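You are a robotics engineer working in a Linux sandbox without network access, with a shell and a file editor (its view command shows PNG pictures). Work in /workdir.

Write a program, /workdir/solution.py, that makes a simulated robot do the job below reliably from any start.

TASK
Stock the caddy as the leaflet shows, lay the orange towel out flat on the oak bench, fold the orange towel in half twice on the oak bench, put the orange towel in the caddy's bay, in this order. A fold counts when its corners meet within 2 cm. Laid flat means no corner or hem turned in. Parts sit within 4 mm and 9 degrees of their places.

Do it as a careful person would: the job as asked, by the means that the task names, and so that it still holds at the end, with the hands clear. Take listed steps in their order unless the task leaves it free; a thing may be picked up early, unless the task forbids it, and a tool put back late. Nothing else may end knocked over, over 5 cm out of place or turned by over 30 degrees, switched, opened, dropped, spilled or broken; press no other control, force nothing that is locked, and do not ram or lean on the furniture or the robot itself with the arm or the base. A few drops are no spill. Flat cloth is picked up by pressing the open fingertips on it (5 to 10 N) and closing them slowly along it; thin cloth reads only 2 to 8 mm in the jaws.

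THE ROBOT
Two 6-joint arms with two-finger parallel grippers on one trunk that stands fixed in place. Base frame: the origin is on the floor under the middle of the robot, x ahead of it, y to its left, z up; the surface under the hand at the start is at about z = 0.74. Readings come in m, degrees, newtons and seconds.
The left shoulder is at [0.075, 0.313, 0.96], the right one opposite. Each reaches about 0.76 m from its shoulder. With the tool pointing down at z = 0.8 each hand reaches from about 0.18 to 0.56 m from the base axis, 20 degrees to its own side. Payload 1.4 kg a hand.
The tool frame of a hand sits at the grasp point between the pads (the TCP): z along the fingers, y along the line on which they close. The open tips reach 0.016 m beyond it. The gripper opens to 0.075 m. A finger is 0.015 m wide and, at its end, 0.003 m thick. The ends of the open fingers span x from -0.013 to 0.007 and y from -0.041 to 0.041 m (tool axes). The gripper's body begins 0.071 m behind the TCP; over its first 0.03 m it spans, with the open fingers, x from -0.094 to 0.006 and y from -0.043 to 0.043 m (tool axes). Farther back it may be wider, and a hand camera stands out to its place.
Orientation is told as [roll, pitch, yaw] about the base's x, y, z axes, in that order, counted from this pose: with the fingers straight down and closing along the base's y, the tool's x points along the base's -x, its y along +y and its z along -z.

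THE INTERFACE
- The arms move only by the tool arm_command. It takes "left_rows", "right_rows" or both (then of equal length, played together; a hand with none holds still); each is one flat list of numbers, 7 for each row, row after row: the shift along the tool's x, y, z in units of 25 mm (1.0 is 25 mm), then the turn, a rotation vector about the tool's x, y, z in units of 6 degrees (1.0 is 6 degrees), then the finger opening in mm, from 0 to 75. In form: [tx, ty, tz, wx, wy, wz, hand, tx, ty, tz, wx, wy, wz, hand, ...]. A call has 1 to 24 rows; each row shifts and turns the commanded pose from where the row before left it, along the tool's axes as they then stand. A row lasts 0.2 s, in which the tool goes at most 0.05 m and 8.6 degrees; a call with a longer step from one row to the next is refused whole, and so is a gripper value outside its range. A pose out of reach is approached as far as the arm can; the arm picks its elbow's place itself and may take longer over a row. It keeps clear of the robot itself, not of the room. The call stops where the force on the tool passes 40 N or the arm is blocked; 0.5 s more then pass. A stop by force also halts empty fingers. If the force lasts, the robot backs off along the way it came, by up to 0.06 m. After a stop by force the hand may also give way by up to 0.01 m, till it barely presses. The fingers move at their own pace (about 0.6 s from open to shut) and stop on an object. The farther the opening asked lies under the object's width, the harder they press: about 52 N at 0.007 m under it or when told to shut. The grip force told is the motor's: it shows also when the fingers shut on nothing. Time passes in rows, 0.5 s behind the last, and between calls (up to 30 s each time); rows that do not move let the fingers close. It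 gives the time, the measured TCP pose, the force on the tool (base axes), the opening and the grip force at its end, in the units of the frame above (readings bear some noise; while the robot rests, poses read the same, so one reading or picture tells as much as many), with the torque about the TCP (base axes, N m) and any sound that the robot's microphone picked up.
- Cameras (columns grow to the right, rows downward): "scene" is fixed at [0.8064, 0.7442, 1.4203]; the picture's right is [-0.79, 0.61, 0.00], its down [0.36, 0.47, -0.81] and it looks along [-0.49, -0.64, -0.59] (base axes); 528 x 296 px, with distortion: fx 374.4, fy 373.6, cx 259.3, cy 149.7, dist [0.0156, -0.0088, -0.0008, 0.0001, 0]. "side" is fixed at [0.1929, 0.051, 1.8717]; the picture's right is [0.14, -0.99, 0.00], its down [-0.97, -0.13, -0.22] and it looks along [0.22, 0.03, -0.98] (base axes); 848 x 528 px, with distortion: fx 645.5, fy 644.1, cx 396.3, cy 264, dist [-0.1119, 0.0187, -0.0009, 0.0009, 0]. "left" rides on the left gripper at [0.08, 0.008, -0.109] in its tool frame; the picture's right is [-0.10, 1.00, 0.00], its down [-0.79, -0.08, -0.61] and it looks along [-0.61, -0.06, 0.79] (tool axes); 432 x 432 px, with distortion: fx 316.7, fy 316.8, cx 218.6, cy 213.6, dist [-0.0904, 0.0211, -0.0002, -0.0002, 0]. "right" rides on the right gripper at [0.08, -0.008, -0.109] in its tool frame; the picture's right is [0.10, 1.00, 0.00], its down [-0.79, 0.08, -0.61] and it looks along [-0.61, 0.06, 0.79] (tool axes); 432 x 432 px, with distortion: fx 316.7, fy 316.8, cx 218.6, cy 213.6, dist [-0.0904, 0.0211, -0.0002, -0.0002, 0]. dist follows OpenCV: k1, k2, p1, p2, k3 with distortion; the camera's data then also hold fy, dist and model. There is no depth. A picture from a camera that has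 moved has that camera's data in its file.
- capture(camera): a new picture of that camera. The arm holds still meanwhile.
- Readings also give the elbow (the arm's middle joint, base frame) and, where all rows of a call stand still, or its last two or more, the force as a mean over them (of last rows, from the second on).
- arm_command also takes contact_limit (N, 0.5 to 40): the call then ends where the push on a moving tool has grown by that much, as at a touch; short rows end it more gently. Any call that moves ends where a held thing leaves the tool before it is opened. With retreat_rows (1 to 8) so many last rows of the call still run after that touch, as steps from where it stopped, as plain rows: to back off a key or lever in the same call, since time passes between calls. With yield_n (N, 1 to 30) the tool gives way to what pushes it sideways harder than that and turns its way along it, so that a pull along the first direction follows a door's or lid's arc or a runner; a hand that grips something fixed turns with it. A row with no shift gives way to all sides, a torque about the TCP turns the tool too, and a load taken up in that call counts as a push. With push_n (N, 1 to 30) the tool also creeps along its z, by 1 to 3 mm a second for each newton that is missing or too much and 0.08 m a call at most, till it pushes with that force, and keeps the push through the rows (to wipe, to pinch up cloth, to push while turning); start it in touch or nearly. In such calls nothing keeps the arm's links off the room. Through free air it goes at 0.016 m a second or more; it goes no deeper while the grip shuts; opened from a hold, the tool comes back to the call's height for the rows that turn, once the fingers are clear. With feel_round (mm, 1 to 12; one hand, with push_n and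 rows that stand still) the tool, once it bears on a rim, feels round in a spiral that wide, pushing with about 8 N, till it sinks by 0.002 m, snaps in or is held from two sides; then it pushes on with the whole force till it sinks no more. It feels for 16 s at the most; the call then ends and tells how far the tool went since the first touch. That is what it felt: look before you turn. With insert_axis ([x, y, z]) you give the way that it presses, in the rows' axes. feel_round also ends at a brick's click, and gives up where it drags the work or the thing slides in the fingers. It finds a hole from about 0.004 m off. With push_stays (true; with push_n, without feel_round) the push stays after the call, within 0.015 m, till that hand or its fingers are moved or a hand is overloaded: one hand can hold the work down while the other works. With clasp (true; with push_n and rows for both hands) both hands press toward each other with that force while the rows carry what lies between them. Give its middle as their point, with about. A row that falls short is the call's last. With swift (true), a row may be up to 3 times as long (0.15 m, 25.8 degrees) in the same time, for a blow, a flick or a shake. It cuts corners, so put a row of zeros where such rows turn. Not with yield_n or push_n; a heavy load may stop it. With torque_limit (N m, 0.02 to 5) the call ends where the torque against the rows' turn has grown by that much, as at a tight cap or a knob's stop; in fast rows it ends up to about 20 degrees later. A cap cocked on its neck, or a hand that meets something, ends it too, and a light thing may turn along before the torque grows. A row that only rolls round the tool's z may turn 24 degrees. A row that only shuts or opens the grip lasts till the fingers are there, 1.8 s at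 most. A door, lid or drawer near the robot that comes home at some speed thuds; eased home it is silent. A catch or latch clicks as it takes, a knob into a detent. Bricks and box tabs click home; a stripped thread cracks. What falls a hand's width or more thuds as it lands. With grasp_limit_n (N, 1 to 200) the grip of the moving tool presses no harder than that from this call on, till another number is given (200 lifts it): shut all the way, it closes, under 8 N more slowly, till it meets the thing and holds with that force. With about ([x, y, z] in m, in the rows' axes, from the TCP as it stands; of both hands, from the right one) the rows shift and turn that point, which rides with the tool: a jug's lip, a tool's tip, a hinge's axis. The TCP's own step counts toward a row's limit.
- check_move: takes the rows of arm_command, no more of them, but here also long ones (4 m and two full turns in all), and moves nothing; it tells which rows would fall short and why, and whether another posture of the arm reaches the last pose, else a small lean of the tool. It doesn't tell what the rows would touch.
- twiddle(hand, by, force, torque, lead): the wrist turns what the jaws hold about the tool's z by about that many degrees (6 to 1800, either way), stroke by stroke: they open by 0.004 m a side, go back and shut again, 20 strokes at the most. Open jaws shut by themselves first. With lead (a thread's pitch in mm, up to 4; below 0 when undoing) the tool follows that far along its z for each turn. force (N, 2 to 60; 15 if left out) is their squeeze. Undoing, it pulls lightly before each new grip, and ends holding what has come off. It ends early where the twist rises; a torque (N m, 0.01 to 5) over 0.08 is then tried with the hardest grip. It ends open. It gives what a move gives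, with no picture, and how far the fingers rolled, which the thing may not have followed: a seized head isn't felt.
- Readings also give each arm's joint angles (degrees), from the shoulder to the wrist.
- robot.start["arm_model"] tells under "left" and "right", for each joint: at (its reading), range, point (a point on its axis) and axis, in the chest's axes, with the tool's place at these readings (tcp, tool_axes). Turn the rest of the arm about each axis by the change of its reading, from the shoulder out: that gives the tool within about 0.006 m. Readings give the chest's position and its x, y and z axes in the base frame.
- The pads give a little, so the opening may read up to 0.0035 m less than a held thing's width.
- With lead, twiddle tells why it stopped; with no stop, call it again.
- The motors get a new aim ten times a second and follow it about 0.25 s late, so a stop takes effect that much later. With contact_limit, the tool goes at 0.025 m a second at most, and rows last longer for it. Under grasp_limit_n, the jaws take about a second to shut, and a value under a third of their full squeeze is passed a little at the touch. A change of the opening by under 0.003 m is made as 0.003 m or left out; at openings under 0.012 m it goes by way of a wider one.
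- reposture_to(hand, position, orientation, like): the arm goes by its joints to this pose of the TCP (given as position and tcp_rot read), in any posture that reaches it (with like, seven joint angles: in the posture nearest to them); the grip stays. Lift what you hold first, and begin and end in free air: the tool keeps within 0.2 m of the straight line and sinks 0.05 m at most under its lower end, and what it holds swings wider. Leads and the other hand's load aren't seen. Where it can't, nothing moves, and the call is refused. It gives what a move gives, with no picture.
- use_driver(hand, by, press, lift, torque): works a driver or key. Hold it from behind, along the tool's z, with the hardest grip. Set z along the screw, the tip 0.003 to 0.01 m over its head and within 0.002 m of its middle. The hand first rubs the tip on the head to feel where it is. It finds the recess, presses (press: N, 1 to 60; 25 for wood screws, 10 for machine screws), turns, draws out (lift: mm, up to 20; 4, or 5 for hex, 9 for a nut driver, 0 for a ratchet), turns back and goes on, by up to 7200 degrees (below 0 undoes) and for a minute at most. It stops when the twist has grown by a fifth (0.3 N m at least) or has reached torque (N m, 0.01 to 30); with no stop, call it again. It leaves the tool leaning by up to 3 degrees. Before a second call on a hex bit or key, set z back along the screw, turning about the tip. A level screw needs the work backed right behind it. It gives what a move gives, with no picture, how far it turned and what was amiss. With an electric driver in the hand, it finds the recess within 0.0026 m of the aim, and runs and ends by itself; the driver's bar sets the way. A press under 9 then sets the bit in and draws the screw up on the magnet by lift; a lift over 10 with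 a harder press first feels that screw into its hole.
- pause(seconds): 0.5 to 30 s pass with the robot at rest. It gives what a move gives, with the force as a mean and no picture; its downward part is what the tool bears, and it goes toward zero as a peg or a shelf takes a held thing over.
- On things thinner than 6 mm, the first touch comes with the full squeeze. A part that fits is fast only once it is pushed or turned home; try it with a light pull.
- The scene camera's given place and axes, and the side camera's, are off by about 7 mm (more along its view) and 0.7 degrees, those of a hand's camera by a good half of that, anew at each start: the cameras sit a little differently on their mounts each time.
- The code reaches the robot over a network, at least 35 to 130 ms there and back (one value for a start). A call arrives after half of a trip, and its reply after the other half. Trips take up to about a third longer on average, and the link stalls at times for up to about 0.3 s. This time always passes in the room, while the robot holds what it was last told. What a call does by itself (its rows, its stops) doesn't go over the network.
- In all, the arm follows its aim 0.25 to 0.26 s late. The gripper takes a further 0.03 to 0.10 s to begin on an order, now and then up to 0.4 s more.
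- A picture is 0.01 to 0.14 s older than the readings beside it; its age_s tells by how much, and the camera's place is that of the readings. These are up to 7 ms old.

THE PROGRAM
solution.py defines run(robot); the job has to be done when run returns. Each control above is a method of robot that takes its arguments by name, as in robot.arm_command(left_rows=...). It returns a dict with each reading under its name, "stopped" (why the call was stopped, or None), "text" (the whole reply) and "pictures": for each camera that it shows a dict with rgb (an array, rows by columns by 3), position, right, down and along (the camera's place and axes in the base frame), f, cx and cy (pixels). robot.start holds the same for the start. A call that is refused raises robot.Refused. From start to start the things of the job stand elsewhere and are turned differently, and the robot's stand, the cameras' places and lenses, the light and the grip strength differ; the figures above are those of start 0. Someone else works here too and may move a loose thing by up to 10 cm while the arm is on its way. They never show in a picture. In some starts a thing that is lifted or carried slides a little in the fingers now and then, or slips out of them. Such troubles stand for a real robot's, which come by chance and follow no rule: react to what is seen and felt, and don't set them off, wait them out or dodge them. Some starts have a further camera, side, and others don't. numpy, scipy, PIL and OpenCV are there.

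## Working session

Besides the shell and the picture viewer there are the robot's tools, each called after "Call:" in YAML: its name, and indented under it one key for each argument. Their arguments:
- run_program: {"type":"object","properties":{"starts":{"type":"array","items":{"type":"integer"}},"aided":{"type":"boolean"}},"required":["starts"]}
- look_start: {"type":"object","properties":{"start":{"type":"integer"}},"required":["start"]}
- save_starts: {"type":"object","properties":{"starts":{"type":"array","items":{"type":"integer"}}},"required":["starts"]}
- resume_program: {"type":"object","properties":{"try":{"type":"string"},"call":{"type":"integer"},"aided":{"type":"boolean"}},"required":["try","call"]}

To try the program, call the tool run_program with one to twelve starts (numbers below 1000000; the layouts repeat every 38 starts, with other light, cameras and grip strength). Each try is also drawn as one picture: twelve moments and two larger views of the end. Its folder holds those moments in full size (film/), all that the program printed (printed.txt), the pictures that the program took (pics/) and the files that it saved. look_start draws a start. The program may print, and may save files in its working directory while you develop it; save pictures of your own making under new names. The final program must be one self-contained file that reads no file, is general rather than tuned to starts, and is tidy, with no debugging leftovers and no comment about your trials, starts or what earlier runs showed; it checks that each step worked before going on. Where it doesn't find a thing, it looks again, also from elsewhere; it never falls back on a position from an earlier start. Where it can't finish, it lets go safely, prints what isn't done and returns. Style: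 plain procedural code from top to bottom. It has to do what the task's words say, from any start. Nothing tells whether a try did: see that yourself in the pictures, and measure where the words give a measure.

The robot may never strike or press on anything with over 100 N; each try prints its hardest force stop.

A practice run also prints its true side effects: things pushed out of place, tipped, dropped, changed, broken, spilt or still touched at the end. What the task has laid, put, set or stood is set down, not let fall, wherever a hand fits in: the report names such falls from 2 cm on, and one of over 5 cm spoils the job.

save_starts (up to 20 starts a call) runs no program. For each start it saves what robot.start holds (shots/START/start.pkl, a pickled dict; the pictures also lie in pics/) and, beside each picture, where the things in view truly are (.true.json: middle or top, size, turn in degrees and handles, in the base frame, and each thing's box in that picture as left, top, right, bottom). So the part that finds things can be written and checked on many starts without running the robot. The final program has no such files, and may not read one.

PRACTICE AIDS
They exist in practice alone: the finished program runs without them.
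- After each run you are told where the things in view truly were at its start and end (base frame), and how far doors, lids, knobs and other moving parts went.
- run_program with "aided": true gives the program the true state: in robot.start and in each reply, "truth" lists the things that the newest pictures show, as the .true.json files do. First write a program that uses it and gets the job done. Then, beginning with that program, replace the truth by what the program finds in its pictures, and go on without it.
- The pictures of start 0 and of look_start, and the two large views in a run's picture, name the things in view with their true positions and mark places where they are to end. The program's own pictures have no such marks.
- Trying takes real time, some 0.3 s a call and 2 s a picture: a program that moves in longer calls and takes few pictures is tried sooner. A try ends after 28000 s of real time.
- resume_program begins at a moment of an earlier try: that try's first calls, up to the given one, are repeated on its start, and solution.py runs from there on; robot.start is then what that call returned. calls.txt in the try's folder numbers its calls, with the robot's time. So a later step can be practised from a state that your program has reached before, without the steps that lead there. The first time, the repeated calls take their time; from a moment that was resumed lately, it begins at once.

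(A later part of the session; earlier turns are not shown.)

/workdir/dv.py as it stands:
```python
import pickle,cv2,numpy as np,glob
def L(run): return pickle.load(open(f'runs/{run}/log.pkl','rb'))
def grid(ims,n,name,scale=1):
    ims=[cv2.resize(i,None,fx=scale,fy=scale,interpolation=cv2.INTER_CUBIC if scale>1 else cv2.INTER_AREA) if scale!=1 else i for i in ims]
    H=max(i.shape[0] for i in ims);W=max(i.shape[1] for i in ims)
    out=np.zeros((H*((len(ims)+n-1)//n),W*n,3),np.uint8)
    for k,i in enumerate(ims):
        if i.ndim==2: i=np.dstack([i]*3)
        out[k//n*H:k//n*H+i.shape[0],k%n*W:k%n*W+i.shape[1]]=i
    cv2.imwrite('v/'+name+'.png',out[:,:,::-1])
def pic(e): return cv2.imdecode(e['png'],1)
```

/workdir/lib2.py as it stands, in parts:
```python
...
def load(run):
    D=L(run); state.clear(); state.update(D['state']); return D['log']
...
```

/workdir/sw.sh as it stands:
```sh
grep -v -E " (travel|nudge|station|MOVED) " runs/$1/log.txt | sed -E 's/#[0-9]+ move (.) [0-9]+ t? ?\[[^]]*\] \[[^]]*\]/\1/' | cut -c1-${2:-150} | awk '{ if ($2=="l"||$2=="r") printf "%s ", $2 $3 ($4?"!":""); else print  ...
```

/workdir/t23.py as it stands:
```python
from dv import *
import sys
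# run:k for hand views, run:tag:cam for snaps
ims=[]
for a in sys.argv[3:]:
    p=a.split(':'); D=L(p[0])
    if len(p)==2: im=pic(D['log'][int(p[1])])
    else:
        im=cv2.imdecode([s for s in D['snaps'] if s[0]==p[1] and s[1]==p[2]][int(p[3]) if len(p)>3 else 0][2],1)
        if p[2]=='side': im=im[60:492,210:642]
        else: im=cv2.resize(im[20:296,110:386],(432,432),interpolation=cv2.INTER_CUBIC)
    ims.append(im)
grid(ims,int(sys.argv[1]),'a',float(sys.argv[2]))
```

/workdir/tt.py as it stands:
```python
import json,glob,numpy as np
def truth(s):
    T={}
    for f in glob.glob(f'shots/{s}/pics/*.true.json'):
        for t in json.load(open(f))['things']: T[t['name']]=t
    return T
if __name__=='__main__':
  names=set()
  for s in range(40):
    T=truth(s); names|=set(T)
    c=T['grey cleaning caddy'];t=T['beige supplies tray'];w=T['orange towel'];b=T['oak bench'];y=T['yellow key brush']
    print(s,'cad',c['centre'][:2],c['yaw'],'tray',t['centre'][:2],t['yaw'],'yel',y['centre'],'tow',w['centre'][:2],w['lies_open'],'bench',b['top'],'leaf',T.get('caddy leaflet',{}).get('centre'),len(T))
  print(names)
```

```bash
cd /workdir && cat src/stock.py
```

```text
# ---------------------------------------------------------------- stocking the caddy

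# Heights above its foot at which each supply may be gripped, the best first.
GRIP_HEIGHTS = {"yellow": (0.058, 0.066, 0.073), "white": (0.066, 0.076, 0.084), "red": (0.056, 0.064), "blue": (0.072, 0.082),
                "pink": (0.048, 0.056), "purple": (0.044, 0.054), "green": (0.044, 0.052, 0.058)}
GRIP_WIDTHS = {"yellow": 0.024, "white": 0.032, "red": 0.05, "blue": 0.036, "pink": 0.021, "purple": 0.027, "green": 0.052}
SOFT_GRIP = 25
TILTS = (-20, -10, 0, 10, 20, 30, 40, 50, 56, 61)


def standing(name, foot):
    return {"name": name, "at": np.array(foot, float), "axes": np.eye(3)}


def in_tool(thing, pose):
    return dict(thing, at=(thing["at"] - pose[0]) @ pose[1], axes=pose[1].T @ thing["axes"])


def in_room(held, pose):
    return dict(held, at=pose[0] + pose[1] @ held["at"], axes=pose[1] @ held["axes"])


def open_for(name, spare):
    return min(0.075, 2 * max(r for _, r in ENVELOPES[name]) + spare)


def best_approach(hand, name, foot, tilt, height, spare, strain=0):
    """The best way for the hand to come to, or leave, the supply standing at foot: merit, pose, and the way back."""
    best, opening = (-1e9, None, None), open_for(name, spare)
    for turn in sorted(range(-105, 106, 15), key=abs):
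        yaw = bearing(foot - ARM_BASE[hand]) + turn
        pose = foot + UP * height, tool_axes(yaw, tilt)
        reach = within_reach(hand, pose) + strain
        if reach < 0 or 12 + 4 - 0.03 * abs(turn) < best[0]:
            continue
        gap = clearance(hand, pose, opening, None, (name,))
        for back in (unit(UP - pose[1][:, 2]), UP, -pose[1][:, 2]):
            if 1000 * min(gap, 0.012) + 4 - 0.03 * abs(turn) <= best[0]:
                break
            way_gap = min(clearance(hand, (pose[0] + d * back, pose[1]), opening, None, (name,)) for d in (0.025, 0.05, 0.08))
            way_reach = min(reach, *(within_reach(hand, (pose[0] + way, pose[1])) + strain for way in (0.08 * back, 0.035 * UP)))
            merit = 1000 * min(gap, way_gap, 0.012) + 0.5 * min(way_reach, 8) - 0.03 * abs(turn)
            if way_reach >= 0 and merit > best[0]:
                best = merit, pose, back
    return best


def plan_grip(hand, name, source, target, strain=0):
    """The tilt and height of grip that suit both ends of a carry: merit, and the approaches at both ends."""
    best = -1e9, None, None
    for tilt in TILTS:
        for rank, height in enumerate(GRIP_HEIGHTS[name]):
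            body = gripper_balls(round(1000 * GRIP_WIDTHS[name]))[1]
            own_gap = (gap_to_supply(standing(name, np.zeros(3)), UP * height + body[:, :3] @ tool_axes(0, tilt).T) - body[:, 3]).min()
            eye = UP * height + tool_axes(0, tilt) @ state["mount"][hand][0]
            foot_out_of_sight = tilt - math.degrees(math.atan2(-eye[0] - GRIP_WIDTHS[name] / 2, eye[2] + 0.01)) + 10
            cost = 1.0 * rank + 0.04 * abs(tilt - 15) + 500 * max(0.0, 0.008 - own_gap) + 0.3 * max(0.0, foot_out_of_sight) * (hand == "right")
            if own_gap < 0.002 or 16 - cost < best[0]:
                continue
            there = best_approach(hand, name, target, tilt, height, 0.012, strain)
            here = best_approach(hand, name, source, tilt, height, 0.02, strain) if there[0] - cost > best[0] else there
            if min(here[0], there[0]) - cost > best[0]:
                best = min(here[0], there[0]) - cost, here[1:], there[1:]
                log_plan = (tilt, height, round(here[0], 1), round(there[0], 1), round(own_gap, 4))  #dev
    log('plan', hand, name, round(best[0], 1), log_plan if best[1] else None)  #dev
    return best


def handover_spots(name):
    """Free places on the bench that both hands reach, the best first."""
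    points = MAP_POINTS[::5, ::5].reshape(-1, 3)
    room = np.minimum(gaps(points + 0.005 * UP, ("bench", name)), 2 * (points[:, 0] - state["front"]))
    left, right = (np.linalg.norm((points - ARM_BASE[hand])[:, :2], axis=1) for hand in OTHER)
    merit = np.minimum(room, 0.09) - 0.6 * np.maximum(left - 0.45, 0) - 0.6 * np.maximum(right - 0.42, 0) - np.maximum(0.3 - right, 0) - np.maximum(0.3 - points[:, 0], 0)
    spots = []
    for k in np.argsort(-np.where(room > 0.035, merit, -9))[:200]:
        if room[k] > 0.035 and all(np.linalg.norm(points[k] - other) > 0.07 for other in spots):
            spots.append(points[k])
    return spots[:5]


def see_held(hand, view):
    """Measures how the supply sits in the fingers, where it may have slid down; False if it isn't seen there."""
    held, (p, R) = state["held"][hand], view["tool"]
    expected, best = in_room(held, view["tool"]), None
    log('carried', held["name"], truth_of(expected), 'tool', np.round(np.degrees(rotvec(expected['axes']))[:2]), round(width_now(hand) * 1000, 1))  #dev
    pivot = cross(R[:, 1], expected["at"] - p)
    ways = np.array([[*(0.0007 * R[:, 0]), 0, 0, 0], [*(0.0007 * R[:, 2]), 0, 0, 0], [*(0.0007 * R[:, 1]), 0, 0, 0],
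                     [*(0.008 * pivot), *(0.008 * R[:, 1])], [0, 0, 0, *(0.008 * unit(cross(R[:, 1], expected["axes"][:, 2])))]])
    others = list(state["things"].values())
    for drop in np.arange(0, 0.025, 0.004):
        seen = fit_thing(view, dict(expected, at=expected["at"] - drop * expected["axes"][:, 2]), np.vstack([ways, [*(-0.002 * (drop > 0) * UP), 0, 0, 0]]), others, (5, 3, 2.5))
        merit = seen["match"] - 0.15 * (drop > 0) if seen else 0.0
        if merit > (best[0] if best else 0.3):
            best = merit, seen
    log('held', hand, held["name"], None if best is None else (round(best[1]["match"], 2), np.round((best[1]["at"] - expected["at"]) * 1000, 1)), truth_of(best[1]) if best else '')  #dev
    if best:
        state["held"][hand] = in_tool(dict(held, at=best[1]["at"], axes=best[1]["axes"]), view["tool"])
    return bool(best)


def holding(hand):
    return state["held"][hand] is not None and width_now(hand) > 0.4 * GRIP_WIDTHS[state["held"][hand]["name"]]


def look_closely(hand, name, R):
    """Looks at a supply from the side that the axes R come from. Gives it as seen, or forgets it."""
    known = state["things"][name]
    middle = known["at"] + 0.6 * HEIGHTS[name] * UP
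    turn = wrap(bearing(R[:, 1]) - 90 - bearing(middle - ARM_BASE[hand]))
    for way in ((turn, min(20.0, math.degrees(math.asin(-R[2, 0]))), 0.24), (turn / 2, 5, 0.33), (-50 if turn > 0 else 50, 5, 0.3)):
        view = look_at(hand, middle, *way)
        seen = view and spot(view, name)
        log('pick', name, truth_of(seen) if seen else None)  #dev
        if seen:
            record(view, seen, 0.012)
            update(view)
            return seen
    del state["things"][name]
    return None


def pick(hand, name, approach):
    """Takes the supply up; False if it wasn't where it had been, or wasn't caught."""
    (p, R), back = approach
    was = state["things"][name]["at"]
    state["grip"][hand] = 1000 * open_for(name, 0.02)
    seen = look_closely(hand, name, R)
    if not seen or np.linalg.norm((seen["at"] - was)[:2]) > 0.012:
        return False
    goal = seen["at"] + p - was, R
    if clearance(hand, goal, open_for(name, 0.02), None, (name,)) < 0:
        return False
    travel(hand, (goal[0] + 0.08 * back, R))
    view = look(hand)
    again = spot(view, name)
    if again and np.linalg.norm((again["at"] - seen["at"])[:2]) > 0.012:
        record(view, again)
        return False
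    log('again', name, truth_of(again) if again else None)  #dev
    if again and again["whole"] > 0.6 * seen["whole"]:
        seen, goal = again, (again["at"] + p - was, R)
    slide(hand, goal, 0.016)
    settle(hand, goal[0], 0.0025)
    pose = tool_now(hand)
    set_grip([hand], 0.0, grasp_limit_n=SOFT_GRIP if name == "red" else 200)
    held = in_tool(standing(name, seen["at"]), pose)
    held["at"][1] = 0.0
    if name == "red":
        held["shown to"] = 0.027
    state["held"][hand] = held
    log('gripped', name, width_now(hand))  #dev
    del state["things"][name]
    if holding(hand):
        slide(hand, (tool_now(hand)[0] + 0.03 * UP, R), 0.01)
        if holding(hand):
            see_held(hand, look(hand))
            return True
    state["held"][hand], state["things"][name] = None, standing(name, seen["at"])
    set_grip([hand], open_for(name, 0.02))
    slide(hand, (goal[0] + 0.08 * back, R))
    return False


def carrying_pose(hand, foot, R):
    """The pose near the axes R at which the held supply stands upright with its foot there."""
    held = state["held"][hand]
    axis = R @ held["axes"][:, 2]
    R = rot(unit(cross(axis, UP)) * math.acos(min(1.0, axis[2]))) @ R
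    return foot - R @ held["at"], R


def foot_now(hand):
    return in_room(state["held"][hand], tool_now(hand))["at"]


def let_go(hand, back):
    """Opens the fingers round the supply and draws the hand back."""
    thing = in_room(state["held"][hand], tool_now(hand))
    set_grip([hand], min(0.075, width_now(hand) + 0.006))
    set_grip([hand], open_for(thing["name"], 0.012))
    state["held"][hand] = None
    state["things"][thing["name"]] = upright(thing)
    p, R = tool_now(hand)
    command({hand: straight(hand, (p, R), (p + 0.02 * back, R), 0.007) + straight(hand, (p + 0.02 * back, R), (p + 0.08 * back, R), 0.02)})


def lower(hand, level):
    """Lowers the held supply in small steps till it rests, near that level; False if it meets nothing."""
    owed = 0.0
    while holding(hand) and foot_now(hand)[2] > level - 0.012:
        step = 0.0025 if foot_now(hand)[2] < level + 0.01 else 0.004
        owed = max(0.0, 0.9 * owed + step + nudge(hand, step)[2])
        if owed > (0.0035 if foot_now(hand)[2] < level + 0.009 else 0.009):
            if abs(foot_now(hand)[2] - level) < 0.009:
                state["touches"][hand].append((joints_now(hand), state["held"][hand]["at"], level))
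            return holding(hand)
    return False


def set_down(hand, foot, approach):
    """Stands the held supply on the bench."""
    (_, R), back = approach
    name = state["held"][hand]["name"]
    travel(hand, carrying_pose(hand, foot + 0.03 * UP, R))
    if not holding(hand):
        return False
    see_held(hand, look(hand))
    slide(hand, carrying_pose(hand, foot + 0.011 * UP, R), 0.005)
    lower(hand, foot[2])
    if not holding(hand):
        return False
    log('down', name, np.round((foot_now(hand) - foot) * 1000, 1))  #dev
    let_go(hand, back)
    calibrate(2)
    view = look(hand)
    seen = spot(view, name)
    log('stood', name, truth_of(seen) if seen else None)  #dev
    if seen:
        record(view, seen, 0.0)
    else:
        del state["things"][name]
    return bool(seen)


def steer_in(hand, hole):
    """Steers the held supply's foot down into the hole in small steps; False if it comes to rest on the rim."""
    owed = 0.0
    for count in range(24):
        off = hole - foot_now(hand)
        if off[2] > 0.006 or owed > 0.0045 or not holding(hand):
            break
        aside = np.clip(off * [1, 1, 0], -0.003, 0.003) * (off[2] < 0.001 and owed < 0.003)
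        step = 0.0005 if -0.0055 < off[2] < -0.002 and np.linalg.norm(aside) > 0.0009 and count < 12 else 0.0028
        went = nudge(hand, step, aside)
        owed = max(0.0, 0.9 * owed + step + went[2]) * (off[2] > -0.006)
    log('in', np.round((foot_now(hand) - hole) * 1000, 1), count)  #dev
    return holding(hand) and foot_now(hand)[2] < hole[2] - 0.005


def feel_in(hand, hole):
    """Feels round on the rim with the held supply till it sinks into the hole."""
    play({hand: [STILL + [state["grip"][hand]]]}, push_n=4, feel_round=6, insert_axis=[float(x) for x in -state["aim"][hand][1][2]])
    log('feel', np.round((foot_now(hand) - hole) * 1000, 1), state['reply'][hand + '_contact_force'], state['reply']['stopped'], extra())  #dev
    state["aim"][hand] = read_pose(hand)
    for k in range(3): nudge(hand, -0.002 * (k > 0))  #dev
    return holding(hand) and foot_now(hand)[2] < hole[2] - 0.005


def sight_hole(hand, on_rim):
    """Looks at the held supply and its ring; gives where the ring is, or None. A supply that rests on the rim has a known height."""
    view, name = look(hand), state["held"][hand]["name"]
    if not on_rim:
        see_held(hand, view)
    carried = state["things"][name] = in_room(state["held"][hand], view["tool"])
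    caddy = spot(view, "caddy")
    del state["things"][name]
    log('hover', name, truth_of(caddy) if caddy else None)  #dev
    if not caddy:
        return None
    record(view, caddy, 0.008)
    hole = hole_of(name, caddy)
    rise = hole[2] - carried["at"][2]
    if on_rim and abs(rise) < 0.005:
        sight = carried["at"] - view["t"]
        state["held"][hand] = in_tool(dict(carried, at=carried["at"] + sight * rise / min(sight[2], -0.1)), view["tool"])
        log('rim', name, round(rise * 1000, 1), np.round((foot_now(hand) - hole) * 1000, 1), true_miss(name))  #dev
    return hole


def insert(hand, approach):
    """Stands the held supply in its ring."""
    (_, R), back = approach
    name = state["held"][hand]["name"]
    planned = hole_of(name)
    travel(hand, carrying_pose(hand, planned + 0.024 * UP, R))
    hole = sight_hole(hand, False) if holding(hand) else None
    if hole is None and holding(hand):
        view = look_at(hand, planned, 0, 15, 0.33)
        caddy = view and spot(view, "caddy")
        if caddy:
            record(view, caddy, 0.008)
        elif not look_for("caddy"):
            return False
        hole = hole_of(name)
        if np.linalg.norm(hole - planned) < 0.012:
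            travel(hand, carrying_pose(hand, hole + 0.024 * UP, R))
    if not holding(hand) or np.linalg.norm(hole - planned) > 0.012:
        return False
    for _ in range(4):
        slide(hand, carrying_pose(hand, hole + 0.012 * UP, R), 0.004)
        if steer_in(hand, hole) or not holding(hand):
            break
        seen = sight_hole(hand, True)
        hole = hole if seen is None else seen
        if np.linalg.norm((foot_now(hand) - hole)[:2]) < 0.005 and feel_in(hand, hole):
            break
        slide(hand, carrying_pose(hand, hole + 0.022 * UP, R), 0.008)
        seen = sight_hole(hand, False)
        hole = hole if seen is None else seen
    else:
        return False
    lower(hand, CADDY_FLOOR)
    log('floor', name, np.round((foot_now(hand) - hole) * 1000, 1))  #dev
    if not holding(hand):
        return False
    let_go(hand, back)
    state["stocked"].append(name)
    calibrate(2)
    place_stocked()
    return is_stocked(hand, name)


def is_stocked(hand, name):
    """Checks that the supply stands in its ring."""
    for turn in (None, 0, 50):
        view = look(hand) if turn is None else look_at(hand, hole_of(name) + 0.02 * UP, turn, 10, 0.27)
        seen = view and spot(view, name, 0.3, False)
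        log('left in', name, true_miss(name), seen and (round(seen['match'], 2), round(seen['whole'], 2), np.round((seen["at"] - hole_of(name)) * 1000, 1)))  #dev
        if seen and np.linalg.norm((seen["at"] - hole_of(name))[:2]) < 0.006:
            return True
    state["stocked"].remove(name)
    del state["things"][name]
    return False


def look_for(name):
    """Looks for the caddy or a standing supply over the bench."""
    for outlooks in (OUTLOOKS, MORE_OUTLOOKS):
        for hand in OTHER:
            park(OTHER[hand])
            side = np.sign(ARM_BASE[hand][1])
            for x, y, z, yaw, tilt in outlooks:
                travel(hand, (np.array([x, side * y, z]), tool_axes(side * yaw, tilt)))
                view = look(hand)
                seen = spot(view, name, 0.5)
                if seen:
                    log('found', name, truth_of(seen))  #dev
                    record(view, seen)
                    return True
    return False


def approach_holding(hand, foot):
    """The best way to bring the supply to foot, gripped as it is."""
    held = state["held"][hand]
    tilt = math.degrees(math.asin(np.clip(-held["axes"][0, 2], -1, 1)))
    return max((best_approach(hand, held["name"], foot, tilt, -held["at"] @ held["axes"][:, 2], 0.012, strain) for strain in (0, 3)), key=lambda way: way[0])


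def put_aside(hand):
    """Stands the held supply on a free place of the bench."""
    name = state["held"][hand]["name"]
    ways = [(approach_holding(hand, place), place) for place in handover_spots(name)]
    (merit, *approach), place = max(ways, key=lambda way: way[0][0], default=((-1e9,), None))
    return merit > 0 and set_down(hand, place, approach)


def plan_handover(name, at, hole):
    """A place on the bench to which the left hand can bring the supply and from which the right can stock it."""
    best = -3, None, None, None
    for strain in (0, 3, 6):
        for place in handover_spots(name):
            merit, here, there = plan_grip("left", name, at, place, strain)
            if merit > max(0, best[0] + strain / 2):
                merit = min(merit, plan_grip("right", name, place, hole, strain)[0])
            if merit > max(0, best[0] + strain / 2):
                best = merit - strain / 2, place, here, there
            if best[0] > 4:
                return best[1:]
    return best[1:]


def stock(name):
    """Brings one supply into its ring, by way of the bench where the right hand doesn't reach it well."""
    handed_over = False
    for _ in range(8):
        if name not in state["things"] and not look_for(name):
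            return False
        at, hole = state["things"][name]["at"], hole_of(name) - 0.022 * UP
        must, merit = handed_over or at[1] < -0.2, -1e9
        for strain in (0, 4) if must else (0,) * int(np.linalg.norm((at - ARM_BASE["right"])[:2]) < 0.53):
            if merit < 4:
                merit, here, there = plan_grip("right", name, at, hole, strain)
        if merit > (0 if must else 4):
            park("left")
            if pick("right", name, here):
                for _ in range(3):
                    if insert("right", there):
                        return True
                    if not holding("right"):
                        break
                    merit, *there = approach_holding("right", hole_of(name) - 0.022 * UP)
                    if merit < 2:
                        break
        else:
            park("right")
            place, here, there = plan_handover(name, at, hole)
            if place is None:
                return False
            handed_over = pick("left", name, here) and set_down("left", place, there)
        for hand in OTHER:
            if holding(hand):
                log('ASIDE', name, hand)  #dev
                put_aside(hand)
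            if holding(hand):
                return False
            if state["held"][hand]:
                log('LOST', name, hand, state['reply']['text'][:300])  #dev
                state["held"][hand] = None
                set_grip([hand], 0.075)
    return False
```

```bash
cd /workdir && ls runs | tail -5 && python t23.py 4 0.75 031:fold1:side 031:2pinched:scene 031:over:scene:1 031:down:scene:1 031:fold2:side 031:3up:scene 031:3down:scene 031:end:side && sh sw.sh 031_start12 170 | tail -45
```

```text
027_start12
028_start12
029_start12
030_start12
031_start12Traceback (most recent call last):
  File "/workdir/t23.py", line 6, in <module>
    p=a.split(':'); D=L(p[0])
                      ~^^^^^^
  File "/workdir/dv.py", line 2, in L
    def L(run): return pickle.load(open(f'runs/{run}/log.pkl','rb'))
                                   ~~~~^^^^^^^^^^^^^^^^^^^^^^^^^^^^
FileNotFoundError: [Errno 2] No such file or directory: 'runs/031/log.pkl'
```

```bash
cd /workdir && R=031_start12; python t23.py 4 0.75 $R:fold1:side $R:2pinched:scene $R:over:scene:1 $R:down:scene:1 $R:fold2:side $R:3up:scene $R:3down:scene $R:end:side && sh sw.sh $R 170 | tail -45
```

```text
l74.9 l74.9 l74.9 r74.6 r74.6 r74.6 l35.9 l35.9 276 #4 pressed left [ 1.5  0.8 -1.2  0.9 -1.1 -0.5] [-2.2, 0.8, 7.9] 
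r35.6 r35.6 296 #4 pressed right [-1.9 -2.4 -3.6  0.4 -0.9  0.4] [-3.6, 0.4, 8.1] 
299 #6 closed left [-5.9 -5.6 -0.5  0.9 -0.2  0. ] [2.7, 0.2, 8.9] 0.0034 
299 #6 closed right [-12.4   2.3  -2.4   0.4   0.6  -0.1] [2.6, 0.5, 9.4] 0.0037 
l3.1 r3.7 301 #6 holds {'left': array([  0.57037305,   0.12389895,   0.743     , -62.85297585,  30.        ,  -3.        ]), 'right': array([ 0.55385704, -0.12913708,  0.743     , 
301 #6 TOWEL 1pinched [[293, 166, 743], [304, -149, 745], [559, -139, 759], [580, 129, 779]] 0.93 0.779 
l3.0 r3.7 309 #7 edge 16 16 0.0024
309 #7 edge 16 16 -0.0006
309 #8 edge 16 13 -0.0243
309 #8 edge 16 16 0.0076
309 #8 TOWEL over [[293, 165, 743], [303, -149, 745], [347, -131, 801], [349, 141, 818]] 0.51 0.818 
l3.0 r3.7 314 #8 down left [   0.3153    0.1326    0.756  -123.3009   18.1095   30.78  ] [   0.3159    0.1343    0.756  -122.853    18.       30.3109]
316 #9 down right [  0.3359  -0.1247   0.7545 101.9051  18.2366 -33.6119] [  0.3373  -0.1242   0.756  102.147   18.     -33.8074]
316 #10 TOWEL down [[288, 163, 743], [303, -149, 745], [334, -135, 761], [307, 141, 776]] 0.51 0.776 
l22.0 r21.7 l22.0! r21.7! l22.0 r21.7 r21.7 l75.0 l75.0 l75.0 r74.8 r74.8 r74.8 347 #14 TOWEL fold1 [[288, 163, 743], [304, -150, 743], [306, -152, 749], [291, 153, 751]] 0.52 0.757 
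348 #14 MARK fold1 348.7
348 #14 [[0.304, -0.154], [0.452, -0.146], [0.444, 0.165], [0.288, 0.161]]
348 #14 plans [(6.2, 'left'), (-92.0, 'right'), (-93.0, 'left'), (5.2, 'right')]
l46.0 l46.0 366 #14 pressed left [-2.3 -0.3 -8.6  0.1 -1.1 -0.4] [-1.5, 1.2, 12.7] 
369 #15 closed left [-1.2 16.6 -6.8 -0.1  0.4 -0.6] [0.1, -2.6, 14.1] 0.0062 
l4.8 371 #15 holds {'left': array([ 0.37381303, -0.10290161,  0.7492    ,  2.27283139, 30.        ,  6.        ])}
371 #15 TOWEL 2pinched [[288, 163, 743], [324, -139, 781], [317, -135, 784], [291, 153, 750]] 0.48 0.792 
l4.6 377 #16 edge 9 9 0.0035
377 #16 TOWEL over [[288, 163, 743], [306, 113, 806], [302, 116, 816], [291, 153, 751]] 0.28 0.832 
l4.6 381 #16 down left [  0.3601   0.1217   0.7645   2.6361  17.8589 -34.6203] [  0.3609   0.1219   0.7672   2.2728  18.     -35.    ]
381 #17 TOWEL down [[288, 165, 743], [303, 142, 772], [298, 147, 785], [291, 156, 750]] 0.26 0.796 
l27.5 l27.5 l27.5 l75.0 l75.0 l75.0 r74.8 r74.8 r74.8 404 #21 TOWEL fold2 [[289, 165, 743], [288, 140, 762], [291, 166, 764], [291, 156, 749]] 0.28 0.78 
405 #21 MARK fold2 405.4
405 #21 [[0.29, 0.001], [0.443, 0.012], [0.442, 0.165], [0.285, 0.171]] [ 0.03965799 -0.99921331 -0.        ]
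405 #21 stow -4.2400733400120085 [ 0.36451677  0.03226987  0.7566      4.15204953  0.         12.        ] [-0.00186858 -0.99999825  0.        ]
r59.8 r59.8 426 #21 pressed right [  1.5  -4.1 -13.9   0.4   0.7  -0.9] [1.4, 1.0, 13.6] 
431 #22 closed right [ -0.8  11.8 -10.1   0.5  -0.3  -2.3] [-0.8, -3.5, 15.3] 0.0142 
r11.6 433 #22 TOWEL 3pinched [[293, 160, 743], [290, 136, 761], [295, 160, 763], [295, 151, 749]] 0.22 0.801 
r11.0 438 #23 TOWEL 3up [[342, 99, 748], [327, 152, 806], [346, 143, 783], [342, 115, 780]] 0.12 0.967 
r11.0 443 #24 TOWEL 3over [[355, -246, 766], [350, -173, 825], [361, -190, 796], [352, -207, 794]] 0.11 0.95 
r11.2 449 #25 TOWEL 3down [[341, -228, 749], [342, -247, 767], [353, -236, 765], [351, -236, 755]] 0.21 0.809 
r30.2 r30.2 r30.2 r30.2 r30.2 459 #27 TOWEL end [[340, -228, 749], [339, -253, 768], [352, -236, 768], [350, -236, 755]] 0.26 0.793 
459 #27 END real 471 cpu 13
```

View /workdir/v/a.png

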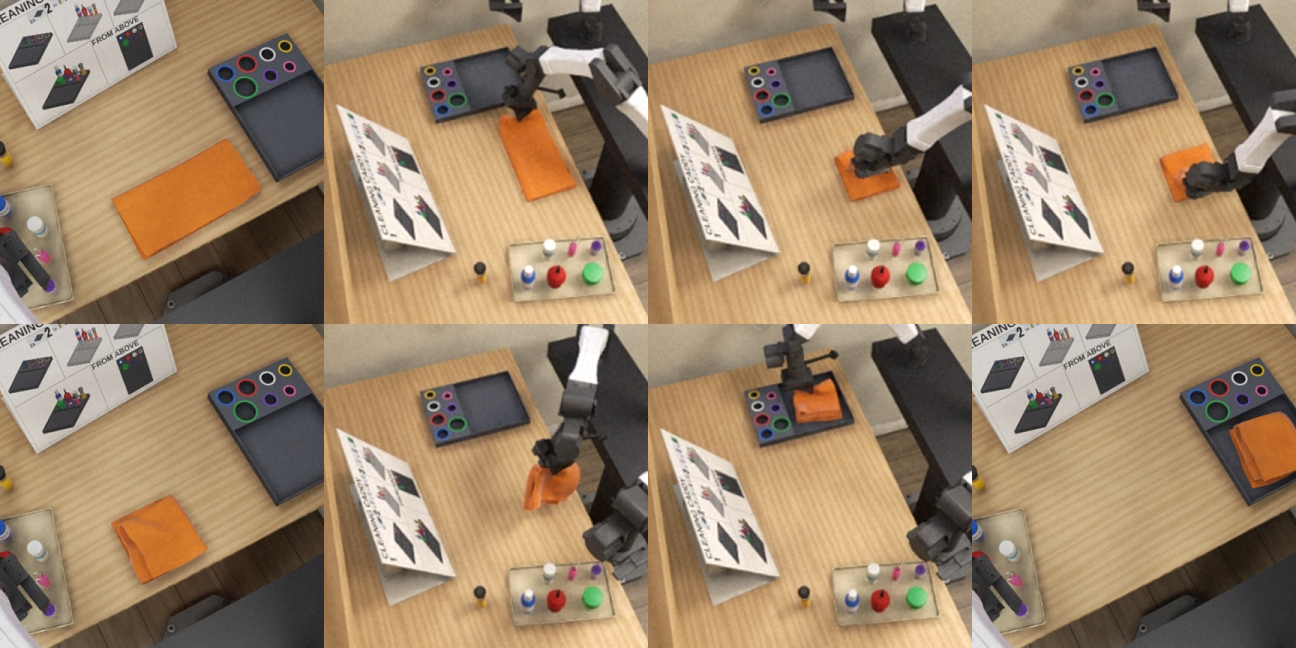

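```bash
cd /workdir && grep -c -E " feel " runs/01[234]_*/log.txt | tr '\n' ' '; echo; grep -E " (LOST|ASIDE|STOCK .* False|MOVED) " runs/01[234]_*/log.txt | cut -c1-190 | head -30; cat t38.py | head -50; cat lib2.py; cat src/bench.py
```

```text
runs/012_start1/log.txt:0 runs/012_start10/log.txt:0 runs/012_start11/log.txt:0 runs/012_start2/log.txt:0 runs/012_start3/log.txt:0 runs/012_start35/log.txt:0 runs/012_start4/log.txt:0 runs/012_start5/log.txt:0 runs/012_start6/log.txt:0 runs/012_start7/log.txt:0 runs/012_start8/log.txt:0 runs/012_start9/log.txt:0 runs/013_start0/log.txt:0 runs/013_start10/log.txt:0 runs/013_start12/log.txt:0 runs/013_start16/log.txt:0 runs/013_start2/log.txt:0 runs/013_start21/log.txt:0 runs/013_start3/log.txt:0 runs/013_start35/log.txt:0 runs/013_start36/log.txt:0 runs/013_start4/log.txt:0 runs/013_start8/log.txt:0 runs/013_start9/log.txt:0 runs/014_start12/log.txt:0 runs/014_start16/log.txt:3 runs/014_start2/log.txt:0 runs/014_start35/log.txt:0 runs/014_start36/log.txt:1 runs/014_start8/log.txt:0 runs/014_start9/log.txt:1 
runs/012_start3/log.txt:146 #25 MOVED pink keycap puller [0.29, 0.241, 0.798] [0.253, 0.173, 0.751] 90
runs/013_start16/log.txt:960 #124 ASIDE green right
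runs/013_start36/log.txt:836 #145 MOVED purple lube bottle [0.286, -0.136, 0.753] [0.288, -0.12, 0.754] 90
runs/014_start16/log.txt:494 #77 MOVED red air blower [0.587, -0.407, 0.813] [0.596, -0.414, 0.81] 0
exec(open('t19.py').read().split("if __name__")[0])
import glob
def setup(s):
    scene(s)
    for r in glob.glob(f'runs/01[3-9]_start{s}'):
        try: state['things']['leaflet']=L(r[5:])['state']['things']['leaflet']
        except Exception: pass
    if 'leaflet' not in state['things']: state['things']['leaflet']=dict(name='leaflet',at=np.array([state['front']+.41,0,BENCH_Z]),axes=np.eye(3))
    for n in SUPPLIES: state['stocked'].append(n)
    place_stocked()
if __name__=='__main__':
  for s in map(int,sys.argv[1:]):
    setup(s); t0=time.time(); del state['things']['towel']
    for shift in np.arange(0,0.13,0.02):
        m,c=best_of(spots_near(np.array([0.4,0,0.74])),lambda c:[room_at(c,heading(0),(.16,.16),0.005)])
        if m>4: break
        state['things']['tray']['at']=state['things']['tray']['at']+[0,0.02,0]
    holds={'left':np.array([*(c+[0,.14,0]),-90,10]),'right':np.array([*(c-[0,.14,0]),90,10])}
    o='%d f%.2f shift %.2f c%s'%(s,state['front'],shift,c[:2].round(2))
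    m,(mid,yaw)=plan_strip(holds); t1=time.time()
    hand=max(OTHER,key=lambda h:ease(h,long_holds(mid,yaw)[0],0.06))
    m2,(mid2,way,yaw2)=plan_square(hand,long_holds(mid,yaw)[0]); t2=time.time()
    m3,h3=plan_bay()
    print(o,'| strip %.1f %s %d %s | sq %.1f %s way %d yaw %d | bay %.1f %s | %.0f %.0fs'%(m,mid[:2].round(2),yaw,hand[0],m2,mid2[:2].round(2),bearing(way),yaw2,m3,h3[[0,1,3]].round(2),t1-t0,t2-t1),flush=True)
import pickle
src=''.join(open(f).read() for f in ('src/kin.py','src/cam.py','src/see.py','prof.py','src/see2.py','src/cal.py','src/bench.py','src/move.py','src/survey.py','src/stock.py'))
import os
if os.path.exists('src/towel.py'): src+=open('src/towel.py').read()
open('/tmp/all.py','w').write(src)
exec(compile(src,'/tmp/all.py','exec'))
from dv import *
NM=dict(blue='blue screen spray',red='red air blower',white='white swab tube',yellow='yellow key brush',green='green gel tub',purple='purple lube bottle',pink='pink keycap puller',caddy='grey cleaning caddy',towel='orange towel',tray='beige supplies tray')
np.set_printoptions(suppress=True,linewidth=200,legacy='1.25')
def log(*a): pass
def truth_of(t): return ''
def load(run):
    D=L(run); state.clear(); state.update(D['state']); return D['log']
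def vw(e):
    v=dict(e,rgb=pic(e)); balance(v,state['gains'][e['hand']]); state['unknowns']=dict(e['unknowns']); state['things']=dict(e['things']); place_view(v); return v
def tr(e,n): return next((t for t in e['truth'] or [] if t['name']==NM[n]),None)
def draw(v,things,z=2):
    im=cv2.resize(np.clip(v['colour']*(0.6+0.4*v['clear'][...,None]),0,255).astype(np.uint8),None,fx=z,fy=z,interpolation=cv2.INTER_CUBIC)
    for t in things:
        own=(ring_edges() if t['name']=='caddy' else supply_edges(t,v['t']))[0]
        for o,c in ((own,(255,0,255)),(t.get('edges',[own[:0]])[0],(0,255,0))):
            for q in project(v,t['at']+o@t['axes'].T): cv2.circle(im,(int((q[0]+.5)*z*4-2),int((q[1]+.5)*z*4-2)),3,c,-1,cv2.LINE_AA,2)
    return im


# ---------------------------------------------------------------- the bench, the tray and the leaflet

CELL = 0.004
MAP_X, MAP_Y = np.arange(0.12, 0.92, CELL), np.arange(-0.68, 0.68, CELL)
MAP_POINTS = np.stack(np.broadcast_arrays(MAP_X[:, None], MAP_Y[None, :], BENCH_Z), -1)
TRAY_HALF, TRAY_TOP = np.array([0.135, 0.08]), 0.753
LEAFLET_HALF, LEAFLET_TOP, LEAFLET_SLOPE = 0.21, 0.265, math.radians(63)


def share_of(views, colour, points):
    """For each point the share of views that show this colour there, and the number of views that show the point."""
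    hits, seen = 0.0, 0.0
    for view in views:
        pixels = project(view, points)
        clear = sample(view["clear"], pixels) > 0.99
        hits, seen = hits + clear * sample(colour_mask(view, colour), pixels), seen + clear
    return hits / np.maximum(seen, 1), seen


def map_value(grid, points):
    return sample(grid.astype(np.float32), (np.asarray(points)[..., 1::-1] - [MAP_Y[0], MAP_X[0]]) / CELL)


def best_place(views, marks, xs, ys, yaws):
    """The level place and yaw at which marks, rows of (colour, own points, weight), best show their colours."""
    steps = np.array([xs[1] - xs[0], ys[1] - ys[0], yaws[1] - yaws[0]])
    for _ in range(3):
        places = np.stack(np.meshgrid(xs, ys, yaws, indexing="ij"), -1).reshape(-1, 3)
        turn = np.exp(1j * np.radians(places[:, 2:]))
        score = 0.0
        for colour, own, weight in marks:
            flat = (places[:, :1] + 1j * places[:, 1:2]) + turn * (own[:, 0] + 1j * own[:, 1])
            share, seen = share_of(views, colour, np.stack(np.broadcast_arrays(flat.real, flat.imag, BENCH_Z + own[:, 2]), -1))
            score = score + weight * np.where(seen > 0, share, 0.3).mean(1)
        best = places[np.argmax(score)]
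        steps = steps / 2.5
        xs, ys, yaws = (best[k] + steps[k] * np.arange(-3, 4) for k in range(3))
    return {"at": np.array([best[0], best[1], BENCH_Z]), "axes": rot(UP * math.radians(best[2])), "score": float(score.max())}


def rim_points(half, z):
    along = np.linspace(-0.9, 0.9, 7)
    return np.array([[s * half[0], a * half[1], z] for s in (-1, 1) for a in along[1::2]] + [[a * half[0], s * half[1], z] for s in (-1, 1) for a in along])


def find_tray(views, near):
    marks = [("beige", rim_points(TRAY_HALF - 0.014, 0.004), 0.6), ("beige", rim_points(TRAY_HALF - 0.03, 0.004), 0.4),
             ("beige", rim_points(TRAY_HALF + 0.008, 0.008), -0.6), ("oak", rim_points(TRAY_HALF - 0.003, 0.011), -0.5)]
    span = np.arange(-0.12, 0.121, 0.02)
    tray = best_place(views, marks, near[0] + span, near[1] + span, np.arange(-90, 90, 10.0))
    return tray if tray["score"] > 0.25 else None


def find_leaflet(views):
    """The leaning leaflet, by the middle of its foot edge; its own x points behind it."""
    def face(up, across):
        return np.array([[u * math.cos(LEAFLET_SLOPE), a, u * math.sin(LEAFLET_SLOPE)] for u in up for a in across])

    width = np.linspace(-0.2, 0.2, 11)
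    before = np.array([[x, a, 0] for x in (-0.006, -0.025) for a in width])
    marks = [("paper", face((0.006, 0.025), width), 1.0), ("paper", before, -1.0),
             ("paper", face((0.01, 0.04, 0.08), (-0.203, 0.203)), 0.4), ("paper", face((0.005, 0.02), (-0.22, 0.22)), -0.4), ("oak", before, 0.5)]
    leaflet = best_place(views, marks, np.arange(0.44, 0.84, 0.02), np.arange(-0.4, 0.41, 0.04), np.arange(-30, 31, 6.0))
    return leaflet if leaflet["score"] > 0.7 else None


def find_front_edge(views):
    """The x at which the bench begins."""
    oak, seen = share_of(views, "oak", MAP_POINTS[:, np.abs(MAP_Y) < 0.35])
    rows = np.where(seen > 0, (oak > 0.3) - 0.45, 0.0).mean(1)
    rows[(seen > 0).mean(1) < 0.15] = -0.01
    gains = [rows[k:k + 6].sum() - rows[max(0, k - 6):k].sum() for k in range(len(MAP_X) // 3)]
    return float(MAP_X[np.argmax(gains)])
```

```bash
cd /workdir && sed -n 1,22p t19.py; ls shots | tr '\n' ' '; python - <<'P'
import json,glob
T=json.load(open(glob.glob('shots/12/*side*.true.json')[0] if glob.glob('shots/12/*side*.true.json') else glob.glob('shots/12/**/*side*.true.json',recursive=True)[0]))
T=T if isinstance(T,list) else T.get('things',T)
for t in T: print({k:v for k,v in t.items() if k!='box'} if t['name'].split()[0] not in 'blue red white yellow green purple pink'.split() else t['name'])
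P
```

```text
exec(open('lib2.py').read())
import tt,sys,os,time
def scene(s):
    D=load('012_start1'); T=tt.truth(s); th={}
    state['unknowns']={h:np.zeros(19) for h in OTHER}; state['stocked']=[]
    for n in SUPPLIES: th[n]=standing(n,np.array(T[NM[n]]['centre'])-UP*HEIGHTS[n]/2)
    c=T[NM['caddy']]; th['caddy']=dict(name='caddy',at=np.array([*c['centre'][:2],CADDY_TOP]),axes=rot(UP*np.radians(c['yaw'])))
    c=T[NM['tray']]; th['tray']=dict(name='tray',at=np.array([*c['centre'][:2],BENCH_Z]),axes=rot(UP*np.radians(c['yaw'])))
    c=T[NM['towel']]; th['towel']=dict(name='towel',at=np.array([c['centre'][0]+.011,c['centre'][1]-.008,BENCH_Z]),axes=rot(UP*.238),half=np.array([.108,.113]),top=.795)
    if os.path.exists(f'runs/012_start{s}') and s!=10: th['leaflet']=L(f'012_start{s}')['state']['things']['leaflet']
    elif 'caddy leaflet' in T:
        c=T['caddy leaflet']; A=rot(UP*np.radians(c['yaw']+90)); th['leaflet']=dict(name='leaflet',at=np.array([*c['centre'][:2],BENCH_Z])-0.0965*A[:,0],axes=A)
    state['things']=th; state['front']=T['oak bench']['top'][0]-0.39
if __name__=='__main__':
  for s in map(int,sys.argv[1:]):
    scene(s); o=[]; t0=time.time()
    for n in SUPPLIES:
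        at,hole=state['things'][n]['at'],hole_of(n)-0.022*UP; best=(-99,0,0,0)
        for place in handover_spots(n)[:3]:
            a=plan_grip('left',n,at,place); b=plan_grip('right',n,place,hole)
            if min(a[0],b[0])>best[0]: best=(min(a[0],b[0]),a[0],b[0],math.degrees(math.asin(-b[1][0][1][2,0])))
            if best[0]>4: break
0 1 10 11 12 13 14 15 16 17 18 19 2 20 21 22 23 24 25 26 27 28 29 3 30 31 32 33 34 35 36 37 38 39 4 5 6 7 8 9 {'name': 'grey cleaning caddy', 'centre': [0.472, -0.315, 0.754], 'size': [0.24, 0.328, 0.028], 'yaw': -90.0, 'tilt': 0, 'foot_top_z': [0.74, 0.768]}
blue screen spray
red air blower
white swab tube
yellow key brush
green gel tub
purple lube bottle
pink keycap puller
{'name': 'orange towel', 'centre': [0.451, 0.13, 0.756], 'corners': [[0.524, 0.277, 0.76], [0.385, 0.195, 0.747], [0.371, 0.03, 0.753], [0.578, 0.05, 0.743]], 'top_z': 0.796, 'own_corners': [[0.409, 0.166, 0.743], [0.388, 0.025, 0.747], [0.578, 0.088, 0.743], [0.524, 0.277, 0.76]], 'lies_open': 0.44}
{'name': 'oak bench', 'top': [0.658, 0.03, 0.74], 'size': [1.2, 0.78], 'yaw': -90.0}
{'name': "caddy's bay", 'top': [0.413, -0.316, 0.746], 'size': [0.234, 0.205], 'yaw': -90.0}
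{'name': 'beige supplies tray', 'centre': [0.429, 0.382, 0.746], 'size': [0.16, 0.27, 0.013], 'yaw': -103.0, 'tilt': 0, 'foot_top_z': [0.74, 0.753]}
```

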